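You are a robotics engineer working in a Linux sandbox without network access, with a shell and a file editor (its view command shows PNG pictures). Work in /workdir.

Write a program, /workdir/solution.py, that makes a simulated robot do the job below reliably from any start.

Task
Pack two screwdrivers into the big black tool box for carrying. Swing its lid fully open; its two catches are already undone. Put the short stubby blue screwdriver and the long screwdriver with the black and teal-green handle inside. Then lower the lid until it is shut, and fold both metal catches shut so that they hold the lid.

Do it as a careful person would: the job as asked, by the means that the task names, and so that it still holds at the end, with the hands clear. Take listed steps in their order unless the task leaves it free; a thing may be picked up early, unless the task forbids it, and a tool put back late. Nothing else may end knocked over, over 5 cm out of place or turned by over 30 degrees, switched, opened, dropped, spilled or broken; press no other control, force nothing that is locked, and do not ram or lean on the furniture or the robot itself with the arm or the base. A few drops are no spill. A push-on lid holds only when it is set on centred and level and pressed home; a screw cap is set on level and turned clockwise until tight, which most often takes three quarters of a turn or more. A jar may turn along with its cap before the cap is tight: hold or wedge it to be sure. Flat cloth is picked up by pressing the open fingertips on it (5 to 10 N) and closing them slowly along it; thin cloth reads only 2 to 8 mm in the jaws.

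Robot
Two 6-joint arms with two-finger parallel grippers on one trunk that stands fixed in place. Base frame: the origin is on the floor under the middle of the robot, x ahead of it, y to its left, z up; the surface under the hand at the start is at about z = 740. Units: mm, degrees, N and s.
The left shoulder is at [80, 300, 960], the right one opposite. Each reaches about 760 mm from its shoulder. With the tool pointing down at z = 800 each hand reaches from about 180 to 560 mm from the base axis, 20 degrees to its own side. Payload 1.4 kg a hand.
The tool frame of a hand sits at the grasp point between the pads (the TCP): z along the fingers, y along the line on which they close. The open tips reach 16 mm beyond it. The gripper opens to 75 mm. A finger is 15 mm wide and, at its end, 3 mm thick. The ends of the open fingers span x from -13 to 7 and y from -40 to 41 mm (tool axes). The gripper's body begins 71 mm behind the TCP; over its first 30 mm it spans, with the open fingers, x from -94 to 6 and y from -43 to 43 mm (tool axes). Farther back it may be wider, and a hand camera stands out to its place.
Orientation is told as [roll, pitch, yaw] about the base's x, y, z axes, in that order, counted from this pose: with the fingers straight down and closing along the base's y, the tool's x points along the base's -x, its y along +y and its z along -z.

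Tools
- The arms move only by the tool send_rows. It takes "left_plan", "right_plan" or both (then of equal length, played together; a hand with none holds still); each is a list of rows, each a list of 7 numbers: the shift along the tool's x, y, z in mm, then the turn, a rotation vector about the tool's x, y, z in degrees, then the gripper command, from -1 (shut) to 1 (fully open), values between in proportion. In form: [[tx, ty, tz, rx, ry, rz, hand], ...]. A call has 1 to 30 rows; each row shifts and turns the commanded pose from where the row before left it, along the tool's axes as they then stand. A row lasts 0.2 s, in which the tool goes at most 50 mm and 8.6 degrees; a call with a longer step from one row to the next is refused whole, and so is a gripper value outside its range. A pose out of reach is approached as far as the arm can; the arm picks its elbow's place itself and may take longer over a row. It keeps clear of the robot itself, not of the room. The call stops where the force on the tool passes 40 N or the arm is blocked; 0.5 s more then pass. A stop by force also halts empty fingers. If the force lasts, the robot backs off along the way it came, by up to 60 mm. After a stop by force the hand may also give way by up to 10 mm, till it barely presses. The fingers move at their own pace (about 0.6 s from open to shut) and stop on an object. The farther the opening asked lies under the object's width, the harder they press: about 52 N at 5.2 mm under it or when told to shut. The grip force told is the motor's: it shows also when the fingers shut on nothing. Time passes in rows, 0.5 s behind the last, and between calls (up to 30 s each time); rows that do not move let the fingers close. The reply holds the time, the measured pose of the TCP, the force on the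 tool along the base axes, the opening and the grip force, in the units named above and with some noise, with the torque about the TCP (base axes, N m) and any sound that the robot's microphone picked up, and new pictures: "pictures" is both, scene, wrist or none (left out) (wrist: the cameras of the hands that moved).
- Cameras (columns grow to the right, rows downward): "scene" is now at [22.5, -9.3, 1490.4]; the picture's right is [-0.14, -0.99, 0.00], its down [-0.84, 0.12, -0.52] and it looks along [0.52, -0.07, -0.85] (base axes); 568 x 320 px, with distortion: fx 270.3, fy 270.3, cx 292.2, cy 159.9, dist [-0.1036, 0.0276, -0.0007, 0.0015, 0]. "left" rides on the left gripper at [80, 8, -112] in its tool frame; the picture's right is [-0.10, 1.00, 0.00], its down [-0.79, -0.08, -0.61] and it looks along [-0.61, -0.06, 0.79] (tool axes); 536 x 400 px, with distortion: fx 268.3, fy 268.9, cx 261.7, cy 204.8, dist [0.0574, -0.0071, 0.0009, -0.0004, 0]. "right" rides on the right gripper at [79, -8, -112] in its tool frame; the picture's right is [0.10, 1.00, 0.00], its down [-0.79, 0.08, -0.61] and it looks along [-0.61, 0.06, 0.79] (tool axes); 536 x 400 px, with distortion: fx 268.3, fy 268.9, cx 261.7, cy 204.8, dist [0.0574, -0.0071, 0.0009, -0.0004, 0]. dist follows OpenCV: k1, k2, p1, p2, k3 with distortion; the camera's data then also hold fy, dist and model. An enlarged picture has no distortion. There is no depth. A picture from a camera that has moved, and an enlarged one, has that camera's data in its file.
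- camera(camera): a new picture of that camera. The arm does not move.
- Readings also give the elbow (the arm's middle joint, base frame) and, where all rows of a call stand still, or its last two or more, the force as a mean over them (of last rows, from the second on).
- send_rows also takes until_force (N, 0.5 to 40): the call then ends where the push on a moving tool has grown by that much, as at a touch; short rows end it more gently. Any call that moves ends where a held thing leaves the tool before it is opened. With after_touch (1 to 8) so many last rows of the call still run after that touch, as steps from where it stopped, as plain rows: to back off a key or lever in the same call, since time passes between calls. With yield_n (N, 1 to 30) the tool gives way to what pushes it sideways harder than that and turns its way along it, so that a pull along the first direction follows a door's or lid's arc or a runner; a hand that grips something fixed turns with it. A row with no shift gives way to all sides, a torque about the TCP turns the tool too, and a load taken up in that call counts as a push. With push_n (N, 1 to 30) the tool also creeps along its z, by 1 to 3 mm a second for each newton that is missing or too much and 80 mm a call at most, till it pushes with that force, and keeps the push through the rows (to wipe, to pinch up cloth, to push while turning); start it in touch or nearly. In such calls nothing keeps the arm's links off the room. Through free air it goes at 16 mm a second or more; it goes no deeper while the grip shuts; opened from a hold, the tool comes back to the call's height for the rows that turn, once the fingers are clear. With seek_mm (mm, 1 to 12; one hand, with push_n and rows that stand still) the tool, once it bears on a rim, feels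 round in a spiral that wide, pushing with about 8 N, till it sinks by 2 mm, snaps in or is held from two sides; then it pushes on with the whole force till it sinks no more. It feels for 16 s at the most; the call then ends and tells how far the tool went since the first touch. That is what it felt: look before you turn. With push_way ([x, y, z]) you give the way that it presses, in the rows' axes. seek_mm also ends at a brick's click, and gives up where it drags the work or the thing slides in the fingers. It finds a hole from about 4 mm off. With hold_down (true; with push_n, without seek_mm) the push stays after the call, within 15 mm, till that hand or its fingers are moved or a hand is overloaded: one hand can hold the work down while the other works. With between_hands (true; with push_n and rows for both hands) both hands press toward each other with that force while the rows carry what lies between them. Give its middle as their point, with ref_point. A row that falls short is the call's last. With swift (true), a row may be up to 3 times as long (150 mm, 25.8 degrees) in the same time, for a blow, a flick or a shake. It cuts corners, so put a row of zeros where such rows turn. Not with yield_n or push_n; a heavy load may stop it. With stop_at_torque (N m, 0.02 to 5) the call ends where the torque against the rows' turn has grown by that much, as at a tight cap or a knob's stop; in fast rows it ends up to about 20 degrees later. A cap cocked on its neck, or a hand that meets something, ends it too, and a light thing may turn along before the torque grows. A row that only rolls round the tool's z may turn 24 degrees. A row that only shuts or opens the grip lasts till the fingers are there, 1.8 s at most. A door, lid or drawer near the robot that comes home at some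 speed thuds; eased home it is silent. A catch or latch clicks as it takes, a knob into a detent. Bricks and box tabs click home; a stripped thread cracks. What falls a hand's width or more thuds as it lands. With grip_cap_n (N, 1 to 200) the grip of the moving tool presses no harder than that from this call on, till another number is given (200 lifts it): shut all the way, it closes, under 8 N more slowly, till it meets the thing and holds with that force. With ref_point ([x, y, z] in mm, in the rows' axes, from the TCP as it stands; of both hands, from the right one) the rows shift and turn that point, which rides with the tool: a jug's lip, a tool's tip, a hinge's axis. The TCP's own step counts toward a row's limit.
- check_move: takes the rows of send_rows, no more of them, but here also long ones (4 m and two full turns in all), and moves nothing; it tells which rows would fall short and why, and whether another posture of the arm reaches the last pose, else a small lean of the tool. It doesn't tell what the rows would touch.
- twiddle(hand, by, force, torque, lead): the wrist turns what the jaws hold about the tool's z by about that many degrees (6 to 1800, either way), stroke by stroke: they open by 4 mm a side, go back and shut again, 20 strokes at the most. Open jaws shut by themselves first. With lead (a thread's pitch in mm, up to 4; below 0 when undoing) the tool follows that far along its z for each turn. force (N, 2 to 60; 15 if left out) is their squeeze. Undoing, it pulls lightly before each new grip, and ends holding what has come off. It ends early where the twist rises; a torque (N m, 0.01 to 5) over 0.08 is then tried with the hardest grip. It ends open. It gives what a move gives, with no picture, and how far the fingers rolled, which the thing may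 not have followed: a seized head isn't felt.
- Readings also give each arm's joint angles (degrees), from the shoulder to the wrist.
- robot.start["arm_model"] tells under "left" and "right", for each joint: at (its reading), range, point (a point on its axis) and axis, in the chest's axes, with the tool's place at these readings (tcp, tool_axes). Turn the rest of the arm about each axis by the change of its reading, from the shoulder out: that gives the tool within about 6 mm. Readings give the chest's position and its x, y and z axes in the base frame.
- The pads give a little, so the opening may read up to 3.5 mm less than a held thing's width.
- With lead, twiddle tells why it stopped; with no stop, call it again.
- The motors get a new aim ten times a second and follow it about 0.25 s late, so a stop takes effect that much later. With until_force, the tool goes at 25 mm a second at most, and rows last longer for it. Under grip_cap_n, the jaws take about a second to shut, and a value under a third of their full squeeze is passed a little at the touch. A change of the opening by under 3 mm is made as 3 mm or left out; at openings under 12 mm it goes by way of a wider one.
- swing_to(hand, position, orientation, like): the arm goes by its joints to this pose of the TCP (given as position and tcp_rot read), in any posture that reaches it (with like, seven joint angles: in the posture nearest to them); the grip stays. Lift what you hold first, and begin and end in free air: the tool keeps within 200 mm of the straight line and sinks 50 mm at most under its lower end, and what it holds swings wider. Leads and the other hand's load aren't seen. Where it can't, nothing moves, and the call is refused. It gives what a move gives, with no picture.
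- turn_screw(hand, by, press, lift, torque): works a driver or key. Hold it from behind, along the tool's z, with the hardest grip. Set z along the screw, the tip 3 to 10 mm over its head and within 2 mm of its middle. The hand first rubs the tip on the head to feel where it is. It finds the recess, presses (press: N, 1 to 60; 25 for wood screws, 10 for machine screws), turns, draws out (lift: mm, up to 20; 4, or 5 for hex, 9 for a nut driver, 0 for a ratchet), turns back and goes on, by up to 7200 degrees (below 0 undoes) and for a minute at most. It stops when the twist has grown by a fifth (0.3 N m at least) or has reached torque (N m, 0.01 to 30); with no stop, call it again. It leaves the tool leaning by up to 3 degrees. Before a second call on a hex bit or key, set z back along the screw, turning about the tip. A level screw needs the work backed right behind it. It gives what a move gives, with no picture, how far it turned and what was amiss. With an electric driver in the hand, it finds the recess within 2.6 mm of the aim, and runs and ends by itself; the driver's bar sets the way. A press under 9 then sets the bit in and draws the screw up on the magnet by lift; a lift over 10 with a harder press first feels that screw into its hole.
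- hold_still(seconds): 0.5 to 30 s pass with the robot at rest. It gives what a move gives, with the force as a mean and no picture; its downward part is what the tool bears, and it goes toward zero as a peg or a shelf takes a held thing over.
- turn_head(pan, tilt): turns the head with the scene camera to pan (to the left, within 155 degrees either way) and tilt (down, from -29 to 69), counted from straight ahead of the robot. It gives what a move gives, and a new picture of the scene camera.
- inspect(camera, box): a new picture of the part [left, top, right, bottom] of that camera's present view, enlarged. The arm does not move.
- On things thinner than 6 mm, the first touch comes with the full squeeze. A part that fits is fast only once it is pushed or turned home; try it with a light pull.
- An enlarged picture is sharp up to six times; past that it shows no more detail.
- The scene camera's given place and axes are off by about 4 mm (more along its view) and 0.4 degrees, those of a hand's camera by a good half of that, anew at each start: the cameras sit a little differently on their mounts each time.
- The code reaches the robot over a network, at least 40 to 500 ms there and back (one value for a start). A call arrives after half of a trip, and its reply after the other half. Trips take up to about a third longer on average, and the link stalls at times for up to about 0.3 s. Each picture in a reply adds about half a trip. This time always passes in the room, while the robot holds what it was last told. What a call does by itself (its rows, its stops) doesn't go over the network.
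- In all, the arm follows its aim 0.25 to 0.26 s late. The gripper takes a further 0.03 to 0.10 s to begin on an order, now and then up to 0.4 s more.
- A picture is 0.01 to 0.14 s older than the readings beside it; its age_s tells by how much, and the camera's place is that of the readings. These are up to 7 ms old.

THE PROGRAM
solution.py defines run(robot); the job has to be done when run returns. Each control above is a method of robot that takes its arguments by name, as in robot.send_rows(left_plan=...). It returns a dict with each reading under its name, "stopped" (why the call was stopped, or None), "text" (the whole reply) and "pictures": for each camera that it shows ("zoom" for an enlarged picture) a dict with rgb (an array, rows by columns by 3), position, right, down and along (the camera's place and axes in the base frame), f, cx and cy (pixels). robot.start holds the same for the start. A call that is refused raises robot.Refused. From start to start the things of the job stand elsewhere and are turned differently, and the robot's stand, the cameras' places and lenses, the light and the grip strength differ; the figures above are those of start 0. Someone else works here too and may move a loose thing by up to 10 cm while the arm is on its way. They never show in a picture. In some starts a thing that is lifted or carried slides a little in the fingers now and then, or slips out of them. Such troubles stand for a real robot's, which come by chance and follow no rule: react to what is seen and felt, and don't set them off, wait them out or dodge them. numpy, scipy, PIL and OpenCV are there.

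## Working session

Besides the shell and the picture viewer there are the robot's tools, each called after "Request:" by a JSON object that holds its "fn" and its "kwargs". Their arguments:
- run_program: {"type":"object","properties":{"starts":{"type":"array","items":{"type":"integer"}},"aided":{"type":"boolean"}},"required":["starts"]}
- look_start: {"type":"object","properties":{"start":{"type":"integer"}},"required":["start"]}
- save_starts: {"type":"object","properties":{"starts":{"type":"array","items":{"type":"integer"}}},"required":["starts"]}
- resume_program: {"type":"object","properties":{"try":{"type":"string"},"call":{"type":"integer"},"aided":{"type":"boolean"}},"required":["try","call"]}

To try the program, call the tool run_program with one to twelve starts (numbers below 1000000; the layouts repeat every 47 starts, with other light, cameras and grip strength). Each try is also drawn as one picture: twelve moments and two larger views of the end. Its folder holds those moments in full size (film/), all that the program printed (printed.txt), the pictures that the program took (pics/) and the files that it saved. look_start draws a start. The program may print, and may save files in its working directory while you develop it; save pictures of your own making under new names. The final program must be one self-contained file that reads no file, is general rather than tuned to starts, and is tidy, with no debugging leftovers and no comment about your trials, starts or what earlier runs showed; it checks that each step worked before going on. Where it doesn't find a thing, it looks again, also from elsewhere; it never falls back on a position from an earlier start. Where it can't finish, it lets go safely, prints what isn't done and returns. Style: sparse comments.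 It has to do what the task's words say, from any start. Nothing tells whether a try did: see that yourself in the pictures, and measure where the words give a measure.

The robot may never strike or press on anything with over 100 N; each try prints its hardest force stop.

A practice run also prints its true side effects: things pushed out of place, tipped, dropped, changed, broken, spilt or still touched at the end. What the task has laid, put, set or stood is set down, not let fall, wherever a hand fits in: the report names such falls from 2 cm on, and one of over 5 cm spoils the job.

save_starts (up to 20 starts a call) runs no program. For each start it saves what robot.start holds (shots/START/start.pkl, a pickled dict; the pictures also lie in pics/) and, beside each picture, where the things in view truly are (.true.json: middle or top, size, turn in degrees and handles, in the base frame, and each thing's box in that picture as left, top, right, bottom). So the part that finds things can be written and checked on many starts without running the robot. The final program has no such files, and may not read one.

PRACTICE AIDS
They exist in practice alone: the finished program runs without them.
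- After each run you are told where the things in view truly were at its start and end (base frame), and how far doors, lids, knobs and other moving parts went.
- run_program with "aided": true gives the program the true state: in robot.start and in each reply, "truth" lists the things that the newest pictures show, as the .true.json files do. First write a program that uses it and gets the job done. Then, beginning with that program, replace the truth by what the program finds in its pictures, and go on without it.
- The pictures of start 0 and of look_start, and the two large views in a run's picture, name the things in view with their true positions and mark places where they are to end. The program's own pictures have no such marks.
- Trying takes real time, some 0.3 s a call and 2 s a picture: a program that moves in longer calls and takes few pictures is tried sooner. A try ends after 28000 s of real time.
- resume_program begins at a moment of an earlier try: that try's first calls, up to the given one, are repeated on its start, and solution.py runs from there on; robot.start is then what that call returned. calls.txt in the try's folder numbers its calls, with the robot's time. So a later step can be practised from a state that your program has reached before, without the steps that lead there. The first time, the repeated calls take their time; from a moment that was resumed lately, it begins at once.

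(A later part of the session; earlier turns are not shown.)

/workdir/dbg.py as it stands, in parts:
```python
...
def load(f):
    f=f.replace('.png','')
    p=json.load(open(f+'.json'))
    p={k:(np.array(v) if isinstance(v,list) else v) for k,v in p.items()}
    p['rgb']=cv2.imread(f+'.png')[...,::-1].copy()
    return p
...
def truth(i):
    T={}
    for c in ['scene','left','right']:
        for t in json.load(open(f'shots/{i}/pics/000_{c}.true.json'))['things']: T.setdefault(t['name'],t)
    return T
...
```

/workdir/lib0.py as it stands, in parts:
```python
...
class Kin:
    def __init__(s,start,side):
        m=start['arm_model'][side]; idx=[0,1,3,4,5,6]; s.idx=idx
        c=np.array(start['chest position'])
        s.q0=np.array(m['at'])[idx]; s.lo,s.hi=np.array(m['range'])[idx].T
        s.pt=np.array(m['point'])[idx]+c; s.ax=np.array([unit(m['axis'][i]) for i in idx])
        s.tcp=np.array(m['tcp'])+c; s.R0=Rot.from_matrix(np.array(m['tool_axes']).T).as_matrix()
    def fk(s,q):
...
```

View /workdir/v/a.png

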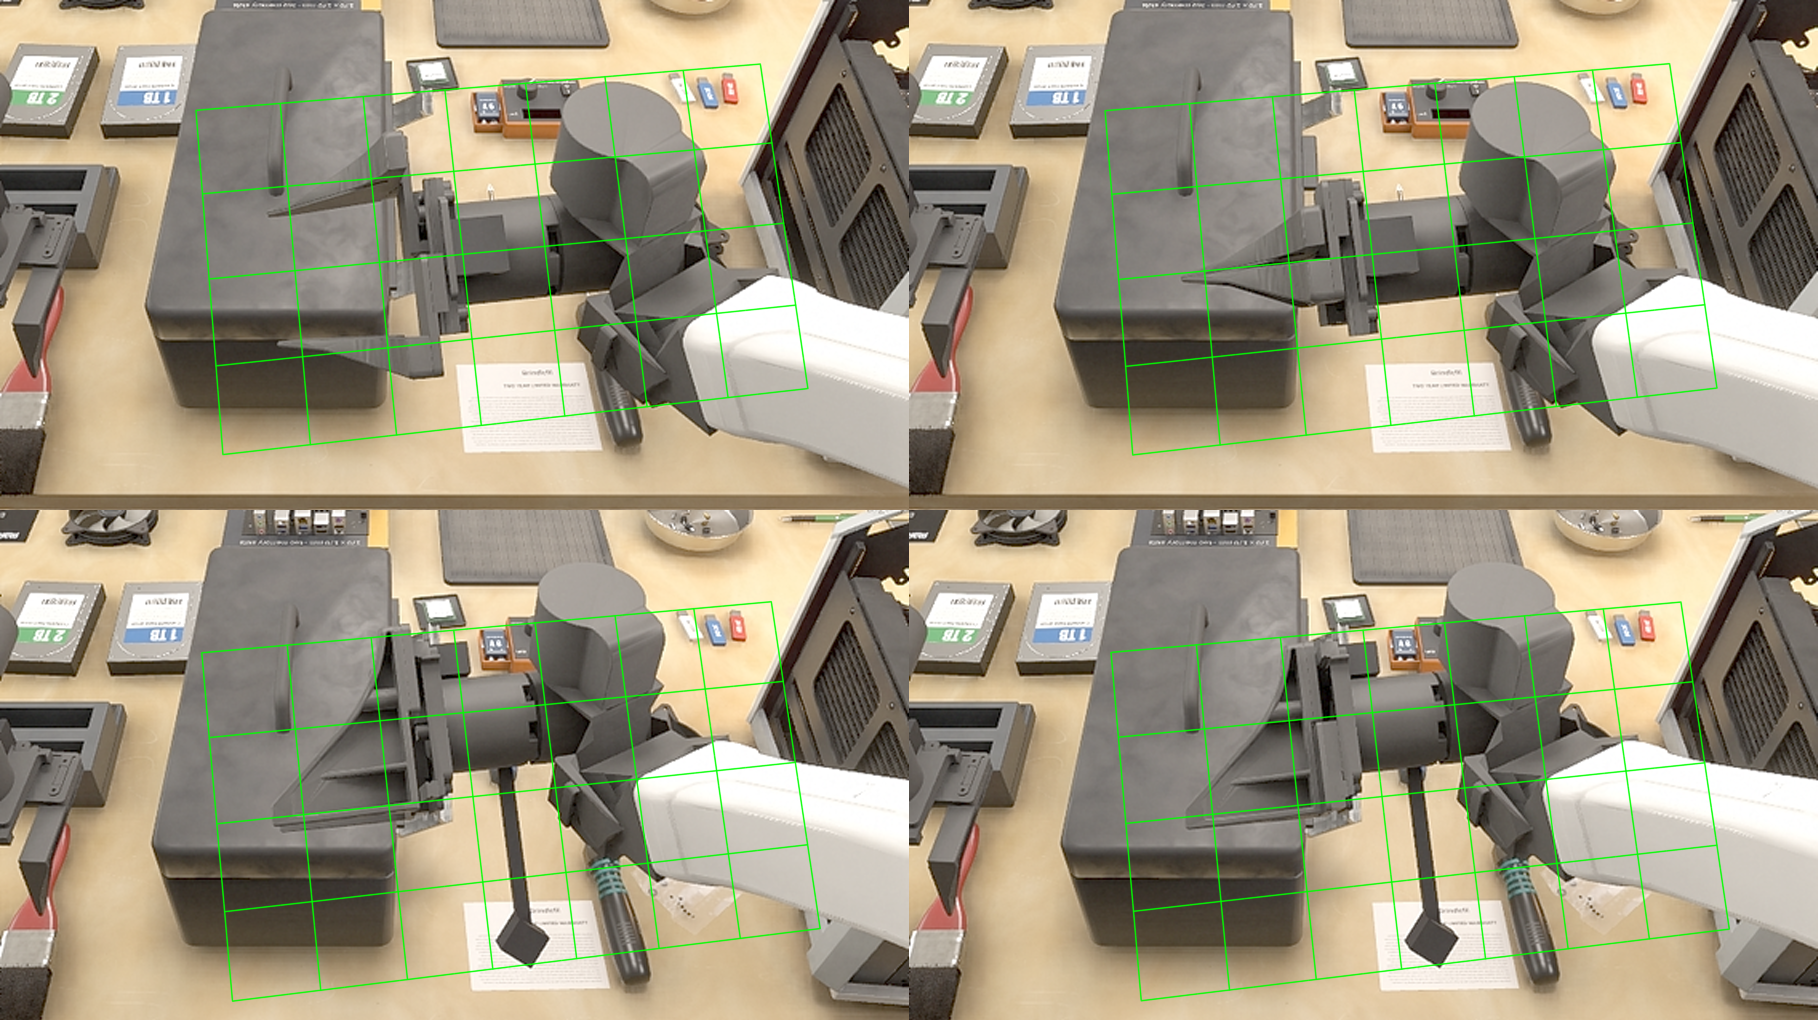

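```bash
mkdir -p /workdir/src; cd /workdir/src; cat > a_base.py <<'E'
"""Packs two screwdrivers into the tool box, shuts its lid and folds its catches."""
import itertools

import cv2
import numpy as np
from scipy import ndimage
from scipy.optimize import least_squares
from scipy.spatial.transform import Rotation

TABLE = 740.0
UP = np.array([0.0, 0.0, 1.0])
DOWN = np.diag([-1.0, 1.0, -1.0])


class Trouble(Exception):
    pass


def unit(v):
    v = np.asarray(v, float)
    return v / np.linalg.norm(v, axis=-1, keepdims=True)


def norm(v):
    return float(np.linalg.norm(v))


def turn(axis, degrees):
    vec = np.asarray(degrees, float)[..., None] * np.asarray(axis, float)
    return Rotation.from_rotvec(vec, degrees=True).as_matrix()


def rotvec(R):
    return Rotation.from_matrix(R).as_rotvec(degrees=True)


def from_rotvec(v):
    return Rotation.from_rotvec(v, degrees=True).as_matrix()


def heading(degrees):
    t = np.radians(degrees)
    return np.stack([np.cos(t), np.sin(t), np.zeros_like(t)], -1)


def grid(*axes):
    return np.array(list(itertools.product(*axes)), float).T


def straddle(axis, tilt, lean):
    """Tool frames closing across a level axis, tilted to point along it and leaned about it."""
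    yaw = np.degrees(np.arctan2(axis[1], axis[0]))
    return turn(UP, yaw) @ turn([1, 0, 0], lean) @ turn([0, 1, 0], -np.asarray(tilt, float)) @ DOWN

E
cat > b_model.py <<'E'

# ---------------------------------------------------------------- shapes

class Block:
    """An oriented box-shaped obstacle."""

    def __init__(self, name, origin, axes, low, high):
        low, high = np.array(low, float), np.array(high, float)
        self.name, self.axes, self.half = name, axes, (high - low) / 2
        self.centre = origin + axes @ ((low + high) / 2)

    def distance(self, points):
        d = np.abs((points - self.centre) @ self.axes) - self.half
        out = np.maximum(d, 0)
        return np.sqrt(np.einsum("...i,...i", out, out)) + np.minimum(d.max(-1), 0)


class Box:
    """The tool box. Its coordinates: along it away from the robot, toward its catches, up."""
    HALF_LENGTH, HALF_WIDTH, RIM, TOP, FLOOR, WALL = 200.0, 100.0, 123.0, 160.0, 4.0, 4.0
    HINGE = np.array([0.0, -102.0, 124.0])
    BAR, BAR_HALF = 182.0, 65.0
    OPEN = 105.0
    CATCHES, CATCH_HALF, CATCH_OPEN = (-110.0, 110.0), 20.0, 60.0
    CATCH_PIVOT = np.array([0.0, 101.0, 89.0])

    def __init__(self, x, y, yaw, side, lid=0.0):
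        self.x, self.y, self.yaw, self.side, self.lid = x, y, yaw, side, lid
        self.origin = np.array([x, y, TABLE])
        self.along = heading(yaw)
        self.front = side * heading(yaw + 90)
        self.axes = np.c_[self.along, self.front, UP]

    def with_lid(self, lid):
        return Box(self.x, self.y, self.yaw, self.side, lid)

    def at(self, local):
        return self.origin + np.asarray(local, float) @ self.axes.T

    def local(self, points):
        return (np.asarray(points, float) - self.origin) @ self.axes

    def hinged(self, pivot, angle):
        R = turn([1, 0, 0], angle)
        return self.at(pivot - R @ pivot), self.axes @ R

    def on_lid(self, local, lid=None):
        origin, axes = self.hinged(self.HINGE, self.lid if lid is None else lid)
        return origin + np.asarray(local, float) @ axes.T

    def blocks(self, catches=(60.0, 60.0)):
        a, b, w, rim = self.HALF_LENGTH, self.HALF_WIDTH, self.WALL + 1, self.RIM
        body, lid = (self.origin, self.axes), self.hinged(self.HINGE, self.lid)
        parts = [Block("lid", *lid, [-a, -b, rim], [a, b, self.TOP]),
                 Block("bar", *lid, [-self.BAR_HALF - 6, -6, self.TOP], [self.BAR_HALF + 6, 6, self.BAR + 6]),
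                 Block("lip", *lid, [-40, b, rim], [40, b + 18, rim + 10]),
                 Block("body", *body, [-a, b - w, 0], [a, b, rim]),
                 Block("body", *body, [-a, -b - 4, 0], [a, w - b, rim]),
                 Block("body", *body, [-a, -b, 0], [w - a, b, rim]),
                 Block("body", *body, [a - w, -b, 0], [a, b, rim])]
        for k, (u, angle) in enumerate(zip(self.CATCHES, catches)):
            parts.append(Block(f"catch{k}", *self.hinged(self.CATCH_PIVOT, -angle),
                               [u - self.CATCH_HALF, 99, 86], [u + self.CATCH_HALF, 114, 146]))
        return parts


def hand_balls(opening):
    """The hand as balls (x, y, z, radius) in the tool frame; the first 12 are the fingertips."""
    tips = [(x, 2, z, 2) for x, z in [(4, 11), (-8, 11), (4, 0), (-14, 0)]] + [(2, 4, -13, 4), (-23, 4, -13, 4)]
    shanks = [(-1, 7, -28, 7), (-18, 7, -28, 7), (-35, 6, -28, 6), (-3, 10, -45, 10), (-25, 10, -45, 10),
              (-48, 10, -47, 10)] + [(x, 16, -68, 14) for x in (-7, -32, -57, -82)]
    fingers = [(x, s * (opening / 2 + y), z, r) for x, y, z, r in tips + shanks for s in (-1, 1)]
    body = [(x, y, -86, 16) for x in (-8, -32, -56, -80) for y in (-31, 0, 31)]
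    motor = [(-44, 0, -115, 31), (-44, 0, -140, 31), (-82, 0, -110, 19)]
    camera = [(x, 0, -123, 12) for x in (0, 20, 40, 60)] + [(86, 0, -121, 24)]
    return np.array(fingers + body + motor + camera, float)


TIPS, FINGERS = 12, 32


class Kinematics:
    """Closed-form model of one arm; works on stacks of poses."""

    def __init__(self, start, side):
        model = start["arm_model"][side]
        chest = np.array(start["chest position"])
        point, axis, at = np.array(model["point"]), np.array(model["axis"]), model["at"]
        self.base = chest + [point[0][0], point[0][1], point[1][2]]
        self.offset = norm(point[1][:2] - point[0][:2])
        self.upper, self.fore = norm(point[3] - point[1]), norm(point[4] - point[3])
        bend = np.degrees(np.arccos(unit(point[3] - point[1]) @ unit(point[4] - point[3])))
        self.straight = at[3] - bend
        wrist = point[6] + axis[6] * ((point[5] - point[6]) @ axis[6])
        self.link = norm(wrist - point[4])
        self.wrist = np.array(model["tool_axes"]) @ (wrist - model["tcp"])
        limits = np.array(model["range"], float)[[0, 1, 3, 4, 5, 6]]
        limits[0] = -90, 90
        limits[2, 0] = self.straight
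        limits[4] -= limits[4].mean()
        self.low, self.high = limits.T

    def inverse(self, p, R):
        """Joint angles, and the room in degrees to the nearest limit (negative if out of reach)."""
        w = p + R @ self.wrist - self.base
        pan = np.degrees(np.arctan2(w[..., 1], w[..., 0]))
        M = turn(UP, -pan) @ R @ DOWN
        pitch = np.arctan2(M[..., 0, 2], M[..., 2, 2])
        yaw = -np.arcsin(np.clip(M[..., 1, 2], -1, 1))
        roll = -np.arctan2(M[..., 1, 0], M[..., 1, 1])
        r = np.hypot(w[..., 0], w[..., 1]) - self.offset + self.link * np.sin(pitch)
        h = w[..., 2] + self.link * np.cos(pitch)
        c = (r * r + h * h - self.upper ** 2 - self.fore ** 2) / (2 * self.upper * self.fore)
        bend = np.arccos(np.clip(c, -1, 1))
        lift = np.arctan2(r, h) - np.arctan2(self.fore * np.sin(bend), self.upper + self.fore * np.cos(bend))
        lift, elbow = np.degrees(lift), np.degrees(bend) + self.straight
        q = np.stack([pan, lift, elbow, 180 + np.degrees(pitch) - lift - elbow,
                      np.degrees(yaw), np.degrees(roll)], -1)
        return q, self.room(q) - 200 * np.maximum(c - 1, 0)

    def room(self, q):
        room = np.minimum(q - self.low, self.high - q)
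        room[..., 2] *= 0.6
        room[..., 4] -= 18
        return room.min(-1)

    def forward(self, q):
        """The tool's place and axes, and balls (x, y, z, radius) that cover the links."""
        pan, lift, elbow, pitch, yaw, roll = np.moveaxis(np.asarray(q, float), -1, 0)
        out = heading(pan)

        def way(degrees):
            t = np.radians(degrees)[..., None]
            return out * np.sin(t) + UP * np.cos(t)

        total = lift + elbow + pitch
        shoulder = self.base + self.offset * out
        joint3 = shoulder + self.upper * way(lift)
        joint4 = joint3 + self.fore * way(lift + elbow - self.straight)
        wrist = joint4 + self.link * way(total)
        R = turn(UP, pan) @ turn([0, 1, 0], total - 180) @ turn([1, 0, 0], yaw) @ DOWN @ turn(UP, roll)
        back, lateral = way(total - 90), heading(pan + 90)
        links = [(wrist, 36), (wrist + 40 * back, 36), (wrist - 25 * back, 30), ((wrist + joint4) / 2, 40),
                 (joint4 + 15 * lateral, 34), (joint4 - 15 * lateral, 34), ((shoulder + joint3) / 2, 45)]
        links += [(joint4 + t * (joint3 - joint4), 38 + 14 * t) for t in (0.15, 0.3, 0.5, 0.75, 1)]
        balls = np.stack([np.concatenate([c, np.full(c.shape[:-1] + (1,), r)], -1) for c, r in links], -2)
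        return wrist - R @ self.wrist, R, balls

    def balls(self, q, shape):
        p, R, links = self.forward(q)
        centres = p[..., None, :] + shape[:, :3] @ np.swapaxes(R, -1, -2)
        radii = np.broadcast_to(shape[:, 3:], centres.shape[:-1] + (1,))
        return np.concatenate([np.concatenate([centres, radii], -1), links], -2)


def gaps(balls, blocks, spare=None):
    """Least distance of the balls to the blocks; spare names blocks that the first so many may touch."""
    least = np.full(balls.shape[:-2], 1e3)
    for block in blocks:
        part = balls[..., (spare or {}).get(block.name, 0):, :]
        if part.shape[-2]:
            least = np.minimum(least, (block.distance(part[..., :3]) - part[..., 3]).min(-1))
    return least

E
cd /workdir; cat > off.py <<'E'
import pickle,json,numpy as np,glob
def lib(*pre):
    g={}
    src=''.join(open(f).read() for f in sorted(glob.glob('/workdir/src/*.py')) if not pre or f.split('/')[-1][0] in pre)
    exec(compile(src,'sol','exec'),g); return g
from dbg import truth
def layout(i,g):
    T=truth(i%47); s=pickle.load(open(f'/workdir/shots/{i%47}/start.pkl','rb'))
    c=np.array(T['tool box']['centre']);a=np.array(T['tool box left catch']['pivot']);b=np.array(T['tool box right catch']['pivot'])
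    d=b-a
    if d[0]<0:d=-d
    yaw=np.degrees(np.arctan2(d[1],d[0]));side=1 if (a+b)[1]/2>c[1] else -1
    box=g['Box'](c[0],c[1],yaw,side)
    st=np.array(T['stubby screwdriver']['centre']);lo=np.array(T['screwdriver']['centre'])
    comp=g['Block']('computer',np.array([st[0]-131,st[1]-396,740]),g['turn']([0,0,1],-5.),[-192,-145,0],[192,145,364])
    return s,box,st,lo,comp
E
python3 - <<'E'
from off import *
g=lib('a','b');globals().update(g)
s,box,st,lo,comp=layout(0,g)
K=Kinematics(s,'right');print(K.__dict__)
R=Rotation.from_euler('xyz',s['right_tcp_rot'],degrees=True).as_matrix()@DOWN
q,m=K.inverse(np.array(s['right_position']),R);print(q,m,s['right_joint angles'],K.forward(q)[0])
table=Block('table',np.zeros(3),np.eye(3),[200,-900,640],[1200,900,TABLE+60])
for i in range(47):
    s,box,st,lo,comp=layout(i,g)
    K=Kinematics(s,'right' if box.side>0 else 'left')
    U,TI,L0,L1=grid([-55,-40,-20,0,20],[15,25,35,45,52,58],[-15,0,15,30,45],[60,75,90,105,120])
    room=np.full(len(U),1e3);gap=room.copy();cg=room.copy()
    for a in np.linspace(0,105,8):
        b=box.with_lid(a)
        p=b.on_lid(np.c_[U,0*U,0*U+Box.BAR])
        R=straddle(box.along,TI,box.side*(L0+(L1-L0)*a/105))
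        q,m=K.inverse(p,R);room=np.minimum(room,m)
        B=K.balls(q,hand_balls(40))
        gap=np.minimum(gap,gaps(B,b.blocks()+[table],{'bar':FINGERS,'lid':TIPS}));cg=np.minimum(cg,gaps(B,[comp]))
    sc=np.minimum(room,12)+np.minimum(gap,15)+np.minimum(cg,40)*.3-0.1*abs(L1-L0-105)-0.02*abs(U)-0.02*abs(L0)
    sc[(room<0)|(gap<0)]-=100
    k=sc.argmax();print(i,box.side,round(box.x),round(box.y),round(box.yaw),'u',U[k],'tilt',TI[k],L0[k],L1[k],'room %.0f gap %.0f comp %.0f'%(room[k],gap[k],cg[k]))
E
```

```text
{'base': array([  59.9, -299.9,  960.1]), 'offset': 20.000249998437518, 'upper': 263.9911740948928, 'fore': 252.24038138252172, 'straight': np.float64(13.759279888995607), 'link': 73.97970526656934, 'wrist': array([-4.40143403e+01,  4.64911092e-02, -1.66329662e+02]), 'low': array([ -90.        ,  -88.        ,   13.75927989,  -88.        ,
        -88.        , -118.        ]), 'high': array([ 90., 118., 175.,  88.,  88., 118.])}
[ 9.19035377e-02  2.66892042e+01  9.33786473e+01  5.96336032e+01
  4.01086945e-01 -2.08098709e-01] 28.366396755940485 [0.1, 26.7, 0.0, 93.3, 59.7, 89.6, -0.3] [ 397.8 -298.4  884.6]
0 -1 629 80 0 u 0.0 tilt 45.0 -15.0 90.0 room 12 gap 22 comp 384
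1 -1 576 88 -5 u 20.0 tilt 45.0 -15.0 75.0 room 9 gap 19 comp 349
2 -1 621 107 -10 u 0.0 tilt 45.0 -15.0 60.0 room 12 gap 10 comp 377
3 1 688 71 -6 u -55.0 tilt 45.0 30.0 90.0 room 8 gap 19 comp 58
4 1 631 40 -6 u -40.0 tilt 45.0 15.0 90.0 room 18 gap 22 comp 47
5 1 547 84 4 u -20.0 tilt 45.0 0.0 90.0 room 17 gap 22 comp 54
6 -1 528 82 4 u 0.0 tilt 45.0 -15.0 90.0 room 12 gap 22 comp 375
7 1 560 77 5 u -20.0 tilt 45.0 0.0 90.0 room 16 gap 22 comp 50
8 -1 636 33 -4 u -40.0 tilt 45.0 -15.0 90.0 room 12 gap 22 comp 389
9 1 684 14 3 u -55.0 tilt 45.0 15.0 90.0 room 14 gap 22 comp 62
10 1 640 95 -2 u -55.0 tilt 45.0 30.0 90.0 room 21 gap 19 comp 25
11 1 651 81 5 u -40.0 tilt 45.0 30.0 90.0 room 19 gap 19 comp 42
12 -1 623 31 1 u -40.0 tilt 45.0 -15.0 90.0 room 15 gap 22 comp 323
13 1 583 71 0 u -55.0 tilt 45.0 0.0 90.0 room 14 gap 22 comp 49
14 -1 603 24 -3 u -20.0 tilt 45.0 -15.0 90.0 room 14 gap 22 comp 329
15 1 520 77 -4 u 0.0 tilt 45.0 0.0 75.0 room 14 gap 19 comp 64
16 1 631 123 3 u -55.0 tilt 45.0 30.0 90.0 room 21 gap 19 comp 24
17 1 600 -6 -7 u -20.0 tilt 45.0 0.0 90.0 room 16 gap 22 comp 63
18 -1 591 47 6 u -20.0 tilt 45.0 -15.0 90.0 room 16 gap 22 comp 335
19 1 570 58 -3 u -40.0 tilt 45.0 0.0 90.0 room 12 gap 22 comp 50
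20 -1 578 61 0 u 0.0 tilt 45.0 -15.0 90.0 room 12 gap 22 comp 362
21 -1 576 9 -1 u 0.0 tilt 45.0 -15.0 90.0 room 14 gap 22 comp 359
22 -1 547 137 0 u 20.0 tilt 45.0 -15.0 75.0 room 6 gap 19 comp 395
23 -1 631 -16 1 u -55.0 tilt 45.0 0.0 90.0 room 18 gap 22 comp 365
24 1 549 -2 -2 u 0.0 tilt 45.0 -15.0 90.0 room 15 gap 22 comp 60
25 -1 542 84 3 u 20.0 tilt 45.0 -15.0 90.0 room 12 gap 22 comp 385
26 -1 542 85 -1 u 20.0 tilt 45.0 -15.0 75.0 room 12 gap 19 comp 340
27 1 595 67 1 u -55.0 tilt 45.0 0.0 75.0 room 17 gap 19 comp 2
28 -1 576 52 -3 u 20.0 tilt 45.0 -15.0 90.0 room 11 gap 22 comp 358
29 -1 592 100 0 u 20.0 tilt 45.0 -15.0 75.0 room 12 gap 19 comp 411
30 1 629 36 3 u -55.0 tilt 45.0 0.0 90.0 room 16 gap 22 comp 77
31 1 613 1 6 u -40.0 tilt 45.0 -15.0 90.0 room 14 gap 22 comp 48
32 1 603 101 -8 u -55.0 tilt 45.0 15.0 90.0 room 10 gap 22 comp 38
33 -1 540 79 -5 u 20.0 tilt 45.0 -15.0 75.0 room 9 gap 19 comp 339
34 -1 561 128 4 u 20.0 tilt 45.0 -15.0 75.0 room 12 gap 19 comp 378
35 1 586 66 0 u -55.0 tilt 45.0 0.0 90.0 room 15 gap 22 comp 1
36 -1 628 82 1 u -20.0 tilt 45.0 -15.0 90.0 room 12 gap 22 comp 389
37 -1 570 126 -6 u 0.0 tilt 45.0 -15.0 60.0 room 12 gap 10 comp 393
38 -1 640 36 -7 u -40.0 tilt 45.0 -15.0 75.0 room 12 gap 19 comp 350
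39 -1 545 149 -1 u 0.0 tilt 45.0 -15.0 60.0 room 13 gap 10 comp 406
40 -1 589 27 6 u -20.0 tilt 45.0 -15.0 90.0 room 13 gap 22 comp 368
41 -1 575 51 1 u 0.0 tilt 45.0 -15.0 90.0 room 15 gap 22 comp 348
42 1 595 55 -9 u -20.0 tilt 45.0 15.0 90.0 room 13 gap 22 comp 55
43 1 521 50 11 u 0.0 tilt 45.0 -15.0 90.0 room 15 gap 22 comp 35
44 -1 587 58 -9 u 20.0 tilt 45.0 -15.0 75.0 room 9 gap 19 comp 373
45 -1 599 112 11 u 0.0 tilt 45.0 -15.0 90.0 room 18 gap 22 comp 352
46 1 537 35 6 u 0.0 tilt 45.0 -15.0 75.0 room 18 gap 19 comp 34
```

```bash
cd /workdir/src; cat > c_arm.py <<'E'

# ---------------------------------------------------------------- motion

LEVER = np.radians([550, 550, 400, 280, 220, 130])


def joint_line(a, b, step):
    return np.linspace(a, b, 2 + int(norm((b - a) * LEVER) / step))


def find_path(kin, start, goal, free):
    """A path through joint space from two trees grown toward each other, then shortened."""
    def clear(a, b):
        return free(joint_line(a, b, 12)).all()

    if clear(start, goal):
        return [start, goal]
    rng = np.random.default_rng(0)
    trees = [[[start]], [[goal]]]

    def grow(tree, toward, most):
        branch = min(tree, key=lambda path: norm((path[-1] - toward) * LEVER))
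        line = joint_line(branch[-1], toward, 12)[1:]
        good = np.append(free(line[:most]), False).argmin()
        if good:
            tree.append(branch + [line[good - 1]])
        return good, good == len(line)

    for k in range(1500):
        mine, other = trees[k % 2], trees[1 - k % 2]
        sample = start + rng.random() * (goal - start) + rng.normal(size=6) * [12, 25, 30, 30, 20, 30]
        if grow(mine, np.clip(sample, kin.low, kin.high), 12)[0] and grow(other, mine[-1][-1], None)[1]:
            path = trees[0][-1] + trees[1][-1][::-1]
            break
    else:
        return None
    for _ in range(2):
        points = np.concatenate([joint_line(a, b, 40) for a, b in zip(path, path[1:])])
        path, i = [points[0]], 0
        while i < len(points) - 1:
            i = next((j for j in range(len(points) - 1, i + 1, -1) if clear(points[i], points[j])), i + 1)
            path.append(points[i])
        path = path[::-1]
    return path


class Arm:
    def __init__(self, robot, side):
        self.robot, self.side = robot, side
        self.kin = Kinematics(robot.start, side)
        self.opening, self.load = 75.0, np.zeros((0, 4))
        self.read(robot.start)
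        self.aim = self.p, self.R

    def read(self, reply):
        self.reply = reply
        self.p = np.array(reply[self.side + "_position"], float)
        self.R = Rotation.from_euler("xyz", reply[self.side + "_tcp_rot"], degrees=True).as_matrix() @ DOWN
        self.force = np.array(reply[self.side + "_ft_force"], float)
        self.width = reply[self.side + "_grip_width"]
        self.q = self.kin.inverse(self.p, self.R)[0]

    def shape(self):
        return np.concatenate([hand_balls(max(self.opening, self.width)), self.load])

    def rows(self, poses, step, spin):
        rows, (p, R) = [], self.aim
        grip = float(np.clip(self.opening / 37.5 - 1, -1, 1))
        for p1, R1 in poses:
            shift, twist = p1 - p, rotvec(R.T @ R1)
            n = max(1, int(np.ceil(max(norm(shift) / step, norm(twist) / spin))))
            for _ in range(n):
                rows.append(([*map(float, R.T @ shift / n), *map(float, twist / n), grip], p + shift / n,
                             R @ from_rotvec(twist / n)))
                p, R = rows[-1][1:]
        return rows

    def play(self, poses, step=30.0, spin=6.0, **options):
        """Moves the command through the poses. Tells whether it got to the last one."""
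        rows = self.rows(poses, step, spin)
        self.heard = ""
        for i in range(0, len(rows), 30):
            part = rows[i:i + 30]
            self.read(self.robot.send_rows(**{self.side + "_plan": [r[0] for r in part]}, pictures="none", **options))
            self.heard += self.reply["text"]
            trace(self, part[-1])  # DEV
            if self.reply["stopped"] or "out of reach" in self.reply["text"]:
                self.aim = self.p, self.R
                return False
            self.aim = part[-1][1:]
        return True

    def shift(self, by, **options):
        return self.play([(self.aim[0] + by, self.aim[1])], **options)

    def set_opening(self, opening, **options):
        self.opening = opening
        self.play([self.aim] * 4, **options)

    def settle(self, p, R, within=2.0, tries=5):
        """Pushes the command on until the soft joints rest at the pose."""
        for _ in range(tries):
            miss, skew = p - self.p, rotvec(R @ self.R.T)
            if norm(miss) < within and norm(skew) < within:
                break
            aim = self.aim[0] + 0.8 * miss, from_rotvec(0.8 * skew) @ self.aim[1]
            if norm(aim[0] - p) > 35 or self.kin.inverse(*aim)[1] < 0 or not self.play([aim, aim]):
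                break
        return norm(p - self.p)

    def line(self, p, R, step=15.0, **options):
        """A straight move that keeps the command's present lead on the hand."""
        return self.play([(self.aim[0] + p - self.p, R @ self.R.T @ self.aim[1])], step, 4.0, **options)

    def travel(self, p, R, blocks, margin=22.0):
        goal, room = self.kin.inverse(p, R)
        if room < 0:
            raise Trouble(f"the {self.side} arm does not reach")
        start, shape = np.clip(self.q, self.kin.low + 0.5, self.kin.high - 0.5), self.shape()
        ends = np.array([start, goal])
        end_gap, end_room = gaps(self.kin.balls(ends, shape), blocks) - 1, self.kin.room(ends) - 0.5

        def free(q):
            away = np.linalg.norm((q[:, None] - ends) * LEVER, axis=-1)
            return ((gaps(self.kin.balls(q, shape), blocks) > np.minimum(margin, (end_gap + 0.1 * away).min(1)))
                    & (self.kin.room(q) > np.minimum(6, (end_room + 0.02 * away).min(1))))

        path = find_path(self.kin, start, goal, free)
        if path is None:
            raise Trouble(f"no clear way for the {self.side} arm")
        q = np.concatenate([joint_line(a, b, 30)[1:] for a, b in zip(path, path[1:])])
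        poses = list(zip(*self.kin.forward(q)[:2]))
        if not self.play(poses + poses[-1:], 40.0, 7.0):
            raise Trouble(f"the {self.side} arm was stopped on its way")

E
cat > ../devtrace.py <<'E'

VERBOSE = True
def tr(reply):
    return {t['name']: t for t in reply.get('truth', [])}
def trace(a, row):
    if not VERBOSE: return
    r = a.reply; T = tr(r); s = ''
    if 'tool box' in T: s += f" box {T['tool box']['centre'][:2]} {T['tool box']['yaw']}"
    for n in ('tool box lid', 'tool box left catch', 'tool box right catch'):
        if n in T: s += f" {T[n]['now']}"
    skip = ('left_', 'right_', 'chest', 'head', 'time', 'right joints', 'left joints')
    extra = [l for l in r['text'].split('\n') if not l.startswith(skip)]
    print(f"  {a.side[0]} t{r['time_s']} p{np.round(a.p).astype(int)} lag{np.round(a.p-row[1],1)} {np.round(rotvec(a.R@row[2].T),1)} F{a.force} w{a.width} q{np.round(a.q).astype(int)}{s}", r['stopped'] or '', *extra)
def truebox(reply):
    T = tr(reply)
    c = np.array(T['tool box']['centre']); a = np.array(T['tool box left catch']['pivot']); b = np.array(T['tool box right catch']['pivot'])
    d = (b - a) * np.sign((b - a)[0])
    return Box(c[0], c[1], np.degrees(np.arctan2(d[1], d[0])), 1 if (a + b)[1] / 2 > c[1] else -1, T['tool box lid']['now'])
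def dzoom(robot, p, P, w, h, cam='scene'):
    d = np.array(P, float) - p['position']; z = d @ p['along']
    u, v = p['cx'] + p['f'] * (d @ p['right']) / z, p['cy'] + p['f'] * (d @ p['down']) / z
    H, W = p['rgb'].shape[:2]
    u = np.clip(u, w / 2, W - w / 2); v = np.clip(v, h / 2, H - h / 2)
    return robot.inspect(camera=cam, box=[int(u - w / 2), int(v - h / 2), int(u + w / 2), int(v + h / 2)])

E
cd ..; cat > x.py <<'E'
def run(robot):
    r=robot.turn_head(pan=0,tilt=52);pic=r['pictures']['scene']
    box=truebox(r);st=tr(r)['stubby screwdriver']['centre']
    comp=Block('computer',np.array([st[0]-131,st[1]-396,740]),turn([0,0,1],-5.),[-192,-145,0],[192,145,364])
    table=Block('table',np.zeros(3),np.eye(3),[200,-900,640],[1200,900,TABLE+60])
    arms={s:Arm(robot,s) for s in ('left','right')}
    A=arms['right' if box.side>0 else 'left'];K=A.kin
    U,TI,L0,L1=grid([-55,-40,-20,0,20],[15,25,35,45,52,58],[-15,0,15,30,45],[60,75,90,105,120])
    room=np.full(len(U),1e3);gap=room.copy();cg=room.copy()
    for a in np.linspace(0,105,8):
        b=box.with_lid(a)
        p=b.on_lid(np.c_[U,0*U,0*U+Box.BAR])
        R=straddle(box.along,TI,box.side*(L0+(L1-L0)*a/105))
        q,m=K.inverse(p,R);room=np.minimum(room,m)
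        B=K.balls(q,hand_balls(40))
        gap=np.minimum(gap,gaps(B,b.blocks()+[table],{'bar':FINGERS,'lid':TIPS}));cg=np.minimum(cg,gaps(B,[comp]))
    sc=np.minimum(room,12)+np.minimum(gap,15)+np.minimum(cg,40)*.3-0.1*abs(L1-L0-105)-0.02*abs(U)-0.02*abs(L0)
    sc[(room<0)|(gap<0)]-=100
    k=sc.argmax()
    def pose(a): return box.on_lid([U[k],0,Box.BAR],a),straddle(box.along,TI[k],box.side*(L0[k]+(L1[k]-L0[k])*a/105))
    p,R=pose(0)
    A.set_opening(50)
    A.travel(p+UP*45,R,box.blocks()+[table,comp]);A.settle(p+UP*45,R)
    robot.camera(camera=A.side)
    print('down')
    A.line(p,R);A.settle(p,R)
    robot.camera(camera=A.side)
    A.set_opening(0)
    dzoom(robot,pic,p,120,80)
    print('swing')
    for a in range(10,111,10):
        A.play([pose(a-5),pose(a)])
    dzoom(robot,pic,box.at([0,0,150]),240,160)
    A.set_opening(50)
    p,R=pose(105);A.settle(p,R)
    A.line(p-R[:,2]*40,R)
    dzoom(robot,pic,box.at([-100,0,100]),130,90)
    dzoom(robot,pic,box.at([100,0,100]),130,90)
    A.line(p,R);A.settle(p,R);A.set_opening(0)
    print('back')
    for a in (90,75,60,45):
        A.play([pose(a+10),pose(a+5),pose(a)])
    A.set_opening(30)
    print('free?')
    A.play([A.aim]*5)
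    A.set_opening(0)
    for a in (30,15,0):
        A.play([pose(a+10),pose(a+5),pose(a)])
    A.set_opening(50)
    A.shift(UP*60)
E
cat src/[abc]*.py devtrace.py x.py > solution.py
```

```text
(no output)
```

Request:
{"fn": "run_program", "kwargs": {"starts": [0], "aided": true}}

```text
start 0: the program crashed; ended at 3 s after 2 calls; force stops 0; side effects: none; picture: runs/008_start0/film.png
truly, at the start (base frame, mm): tool box lid middle [629.0, 75.0, 896.0], turned to -0.0 degrees (shut 0.0, open 105.0); stubby screwdriver middle [660.0, -140.0, 755.0], turned 90.0 degrees; tool box middle [629.0, 80.0, 801.0], turned 0.0 degrees; screwdriver middle [526.0, -227.0, 756.0], turned 94.0 degrees; tool box left catch middle [519.0, -47.0, 835.0], turned to 60.0 degrees (shut 0.0, open 60.0); tool box right catch middle [739.0, -47.0, 835.0], turned to 60.0 degrees (shut 0.0, open 60.0); dusting brush middle [455.0, 320.0, 748.0], turned -178.0 degrees; washer bag middle [498.0, -310.0, 748.0]; washer middle [490.0, -275.0, 741.0], turned 90.0 degrees; sponge middle [420.0, 420.0, 756.0]; washer middle [501.0, -287.0, 741.0], turned 90.0 degrees; warranty leaflet middle [435.0, -151.0, 740.0], its own corners [[481.0, -213.0, 740.0], [478.0, -88.0, 740.0], [388.0, -90.0, 740.0], [391.0, -215.0, 741.0]], 100% lying open; fan connector middle [552.0, -335.0, 743.0], turned 173.0 degrees; fan lead middle [583.0, -272.0, 742.0]; computer middle [529.0, -536.0, 922.0], turned 85.0 degrees; case fan rotor middle [642.0, -307.0, 753.0], turned to -0.0 degrees (shut 0.0, open 360.0)
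truly, at the end (base frame, mm): tool box lid middle [629.0, 75.0, 896.0], turned to -0.0 degrees (shut 0.0, open 105.0); stubby screwdriver middle [660.0, -140.0, 755.0], turned 90.0 degrees; tool box middle [629.0, 80.0, 801.0], turned 0.0 degrees; screwdriver middle [526.0, -227.0, 756.0], turned 94.0 degrees; tool box left catch middle [519.0, -47.0, 835.0], turned to 60.0 degrees (shut 0.0, open 60.0); tool box right catch middle [739.0, -47.0, 835.0], turned to 60.0 degrees (shut 0.0, open 60.0); dusting brush middle [455.0, 320.0, 748.0], turned -178.0 degrees; washer bag middle [498.0, -310.0, 748.0]; washer middle [490.0, -275.0, 741.0], turned 90.0 degrees; sponge middle [420.0, 420.0, 756.0]; washer middle [501.0, -287.0, 741.0], turned 90.0 degrees; warranty leaflet middle [435.0, -151.0, 740.0], its own corners [[481.0, -213.0, 740.0], [478.0, -88.0, 740.0], [388.0, -90.0, 740.0], [391.0, -215.0, 741.0]], 100% lying open; fan connector middle [552.0, -335.0, 743.0], turned 173.0 degrees; fan lead middle [583.0, -272.0, 742.0]; computer middle [529.0, -536.0, 922.0], turned 85.0 degrees; case fan rotor middle [642.0, -307.0, 753.0], turned to -0.0 degrees (shut 0.0, open 360.0)
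truly, parts that move: tool box lid turns from 0 (shut) to 105 (open) degrees: -0 at the start, -0 to -0 on the way, -0 at the end; tool box left catch turns from 0 (shut) to 60 (open) degrees: 60 at the start, 60 to 60 on the way, 60 at the end; tool box right catch turns from 0 (shut) to 60 (open) degrees: 60 at the start, 60 to 60 on the way, 60 at the end; case fan rotor turns from 0 (shut) to 360 (open) degrees: -0 at the start, -0 to -0 on the way, -0 at the end
  l t3.1 p[398 302 886] lag[0.  0.3 0. ] [0. 0. 0.] F[-0.6 -0.6  0.2] w50.2 q[ 0 27 93 60  0  0] box [629.0, 80.0] 0.0 -0.0 60.0 60.0 
Traceback (most recent call last):
  File "solution.py", line 401, in run
    A.travel(p+UP*45,R,box.blocks()+[table,comp]);A.settle(p+UP*45,R)
    ~~~~~~~~^^^^^^^^^^^^^^^^^^^^^^^^^^^^^^^^^^^^^
  File "solution.py", line 336, in travel
    raise Trouble(f"the {self.side} arm does not reach")
<run_path>.Trouble: the left arm does not reach
```

```bash
cd /workdir; python3 - <<'E'
s=open('x.py').read()
s=s.replace("        B=K.balls(q,hand_balls(40))","        room=np.minimum(room,K.inverse(p-R[:,:,2]*55,R)[1])\n        B=K.balls(q,hand_balls(40))")
s=s.replace("p+UP*45","p-R[:,2]*55")
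open('x.py','w').write(s)
E
cat src/[abc]*.py devtrace.py x.py > solution.py
```

```text
(no output)
```

Request:
{"fn": "run_program", "kwargs": {"starts": [0], "aided": true}}

```text
start 0: the program ran to its end; ended at 56 s after 49 calls; force stops 0; side effects: none; picture: runs/009_start0/film.png
truly, at the start (base frame, mm): tool box lid middle [629.0, 75.0, 896.0], turned to -0.0 degrees (shut 0.0, open 105.0); stubby screwdriver middle [660.0, -140.0, 755.0], turned 90.0 degrees; tool box middle [629.0, 80.0, 801.0], turned 0.0 degrees; screwdriver middle [526.0, -227.0, 756.0], turned 94.0 degrees; tool box left catch middle [519.0, -47.0, 835.0], turned to 60.0 degrees (shut 0.0, open 60.0); tool box right catch middle [739.0, -47.0, 835.0], turned to 60.0 degrees (shut 0.0, open 60.0); dusting brush middle [455.0, 320.0, 748.0], turned -178.0 degrees; washer bag middle [498.0, -310.0, 748.0]; washer middle [490.0, -275.0, 741.0], turned 90.0 degrees; sponge middle [420.0, 420.0, 756.0]; washer middle [501.0, -287.0, 741.0], turned 90.0 degrees; warranty leaflet middle [435.0, -151.0, 740.0], its own corners [[481.0, -213.0, 740.0], [478.0, -88.0, 740.0], [388.0, -90.0, 740.0], [391.0, -215.0, 741.0]], 100% lying open; fan connector middle [552.0, -335.0, 743.0], turned 173.0 degrees; fan lead middle [583.0, -272.0, 742.0]; computer middle [529.0, -536.0, 922.0], turned 85.0 degrees; case fan rotor middle [642.0, -307.0, 753.0], turned to -0.0 degrees (shut 0.0, open 360.0)
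truly, at the end (base frame, mm): tool box lid middle [622.0, 76.0, 896.0], turned to -0.0 degrees (shut 0.0, open 105.0); stubby screwdriver middle [660.0, -140.0, 755.0], turned 90.0 degrees; tool box middle [622.0, 81.0, 801.0], turned -3.0 degrees; screwdriver middle [526.0, -227.0, 756.0], turned 94.0 degrees; tool box left catch middle [506.0, -40.0, 835.0], turned to 60.0 degrees (shut 0.0, open 60.0); tool box right catch middle [725.0, -52.0, 835.0], turned to 60.0 degrees (shut 0.0, open 60.0); washer bag middle [498.0, -310.0, 748.0]; washer middle [490.0, -275.0, 741.0], turned 90.0 degrees; washer middle [501.0, -287.0, 741.0], turned 90.0 degrees; warranty leaflet middle [435.0, -151.0, 740.0], its own corners [[481.0, -213.0, 740.0], [478.0, -88.0, 740.0], [388.0, -90.0, 740.0], [391.0, -215.0, 741.0]], 100% lying open; fan connector middle [552.0, -335.0, 743.0], turned 173.0 degrees; fan lead middle [583.0, -272.0, 742.0]; computer middle [529.0, -536.0, 922.0], turned 85.0 degrees; case fan rotor middle [642.0, -307.0, 753.0], turned to -0.0 degrees (shut 0.0, open 360.0); case fan middle [642.0, -307.0, 752.0], turned 118.0 degrees; drive dock middle [656.0, 350.0, 773.0], turned 90.0 degrees
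truly, parts that move: tool box lid turns from 0 (shut) to 105 (open) degrees: -0 at the start, -0 to 105 on the way, -0 at the end; tool box left catch turns from 0 (shut) to 60 (open) degrees: 60 at the start, 60 to 60 on the way, 60 at the end; tool box right catch turns from 0 (shut) to 60 (open) degrees: 60 at the start, 60 to 60 on the way, 60 at the end; case fan rotor turns from 0 (shut) to 360 (open) degrees: -0 at the start, -0 to -0 on the way, -0 at the end
 -56 -63] box [622.0, 72.0] -1.0 105.0 60.0 60.0 
  l t37.5 p[630 267 952] lag[-0.5  3.8  5.6] [ 0.1 -0.7  0. ] F[-5.1 -0.3  1.3] w49.8 q[ 13  46  89 -26 -55 -64] box [622.0, 72.0] -1.0 105.0 60.0 60.0 
  l t38.5 p[630 266 946] lag[0.  4.5 3.7] [ 0.1 -0.3  0.5] F[-6.1 -0.6  1. ] w50.2 q[ 13  46  89 -26 -55 -64] box [622.0, 72.0] -1.0 105.0 60.0 60.0 
  l t40.3 p[631 264 952] lag[0.6 3.  9.3] [ 0.1 -1.4 -0.3] F[-2.1  0.7  2.8] w13.5 q[ 13  46  89 -27 -56 -64] box [622.0, 72.0] -1.0 105.0 60.0 60.0 
back
  l t41.6 p[633 251 963] lag[ 3.4 11.4 -2.9] [ 0.1 -0.8  0.8] F[-3.1  3.8  0. ] w13.5 q[ 10  41  85  -8 -47 -48] box [622.0, 72.0] -1.0 97.7 60.0 60.0 
  l t42.8 p[634 227 979] lag[ 4.7 15.6  1.7] [ 0.4 -1.5  1.2] F[-2.8  4.1 -0.3] w13.5 q[  4  37  80   6 -35 -37] box [622.0, 72.0] -1.0 84.2 60.0 60.0 
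  l t44.0 p[635 192 990] lag[ 5.6 11.3  8.9] [ 1.  -2.3  0.8] F[-2.7  1.9  2.3] w13.5 q[ -3  35  74  17 -22 -29] box [622.0, 72.0] -1.0 66.9 60.0 60.0 
  l t45.2 p[635 157 991] lag[ 5.8  6.1 13.7] [ 0.5 -2.6  0.3] F[-8.6  2.1 -1. ] w13.5 q[-10  37  67  25  -8 -23] box [622.0, 72.0] -1.0 50.1 60.0 60.0 
  l t46.8 p[630 138 992] lag[  0.2 -13.2  14.8] [-1.5 -2.1 -2. ] F[-1.4 -1.2  0.9] w30.7 q[-11  37  67  25 -10 -24] box [622.0, 73.0] -1.0 32.1 60.0 60.0 
free?
  l t48.4 p[630 138 992] lag[  0.2 -13.4  14.7] [-1.6 -2.1 -2. ] F[-1.5 -2.3  1. ] w30.7 q[-11  37  67  25 -10 -24] box [622.0, 73.0] -1.0 32.0 60.0 60.0 
  l t50.0 p[630 132 994] lag[  0.2 -18.9  17.1] [-3.4 -1.8 -1. ] F[-1.1 -3.1  1.5] w13.5 q[-12  37  67  24 -11 -27] box [622.0, 76.0] -2.0 30.9 60.0 60.0 
  l t51.4 p[630 104 979] lag[  0.3 -18.4  13.6] [-3.1 -1.5 -0.9] F[ 3.3 -4.7  2.8] w13.5 q[-18  43  58  32   3 -21] box [622.0, 77.0] -2.0 17.0 60.0 60.0 
  l t52.7 p[629  82 954] lag[ -0.5 -16.7   7.8] [-2.6 -1.6 -0.9] F[-15.4   2.4  -0.1] w13.5 q[-24  50  49  37  16 -17] box [622.0, 80.0] -3.0 2.1 60.0 60.0 
  l t53.9 p[628  75 947] lag[-0.6 -5.1 25. ] [-2.6 -1.7 -0.4] F[-13.7   6.9   0.4] w13.5 q[-28  59  34  47  28 -12] box [622.0, 81.0] -3.0 -0.0 60.0 60.0  heard: thud
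  l t55.5 p[630  77 935] lag[ 0.5 -3.3 13. ] [-1.5 -1.4  0.1] F[-6.8  3.3  0.5] w49.5 q[-28  60  35  46  29 -12] box [622.0, 81.0] -3.0 -0.0 60.0 60.0 
  l t56.3 p[629  78 959] lag[ -0.2  -2.1 -23.3] [-1.5 -1.5  0.1] F[-7.1  4.9 -1.6] w49.5 q[-28  63  23  54  29 -12] box [622.0, 81.0] -3.0 -0.0 60.0 60.0  left hand out of reach, approached as far as the arm can: row 1 (row 1: the arm is stretched; short by 4.0 mm and 0.0 degrees)
```

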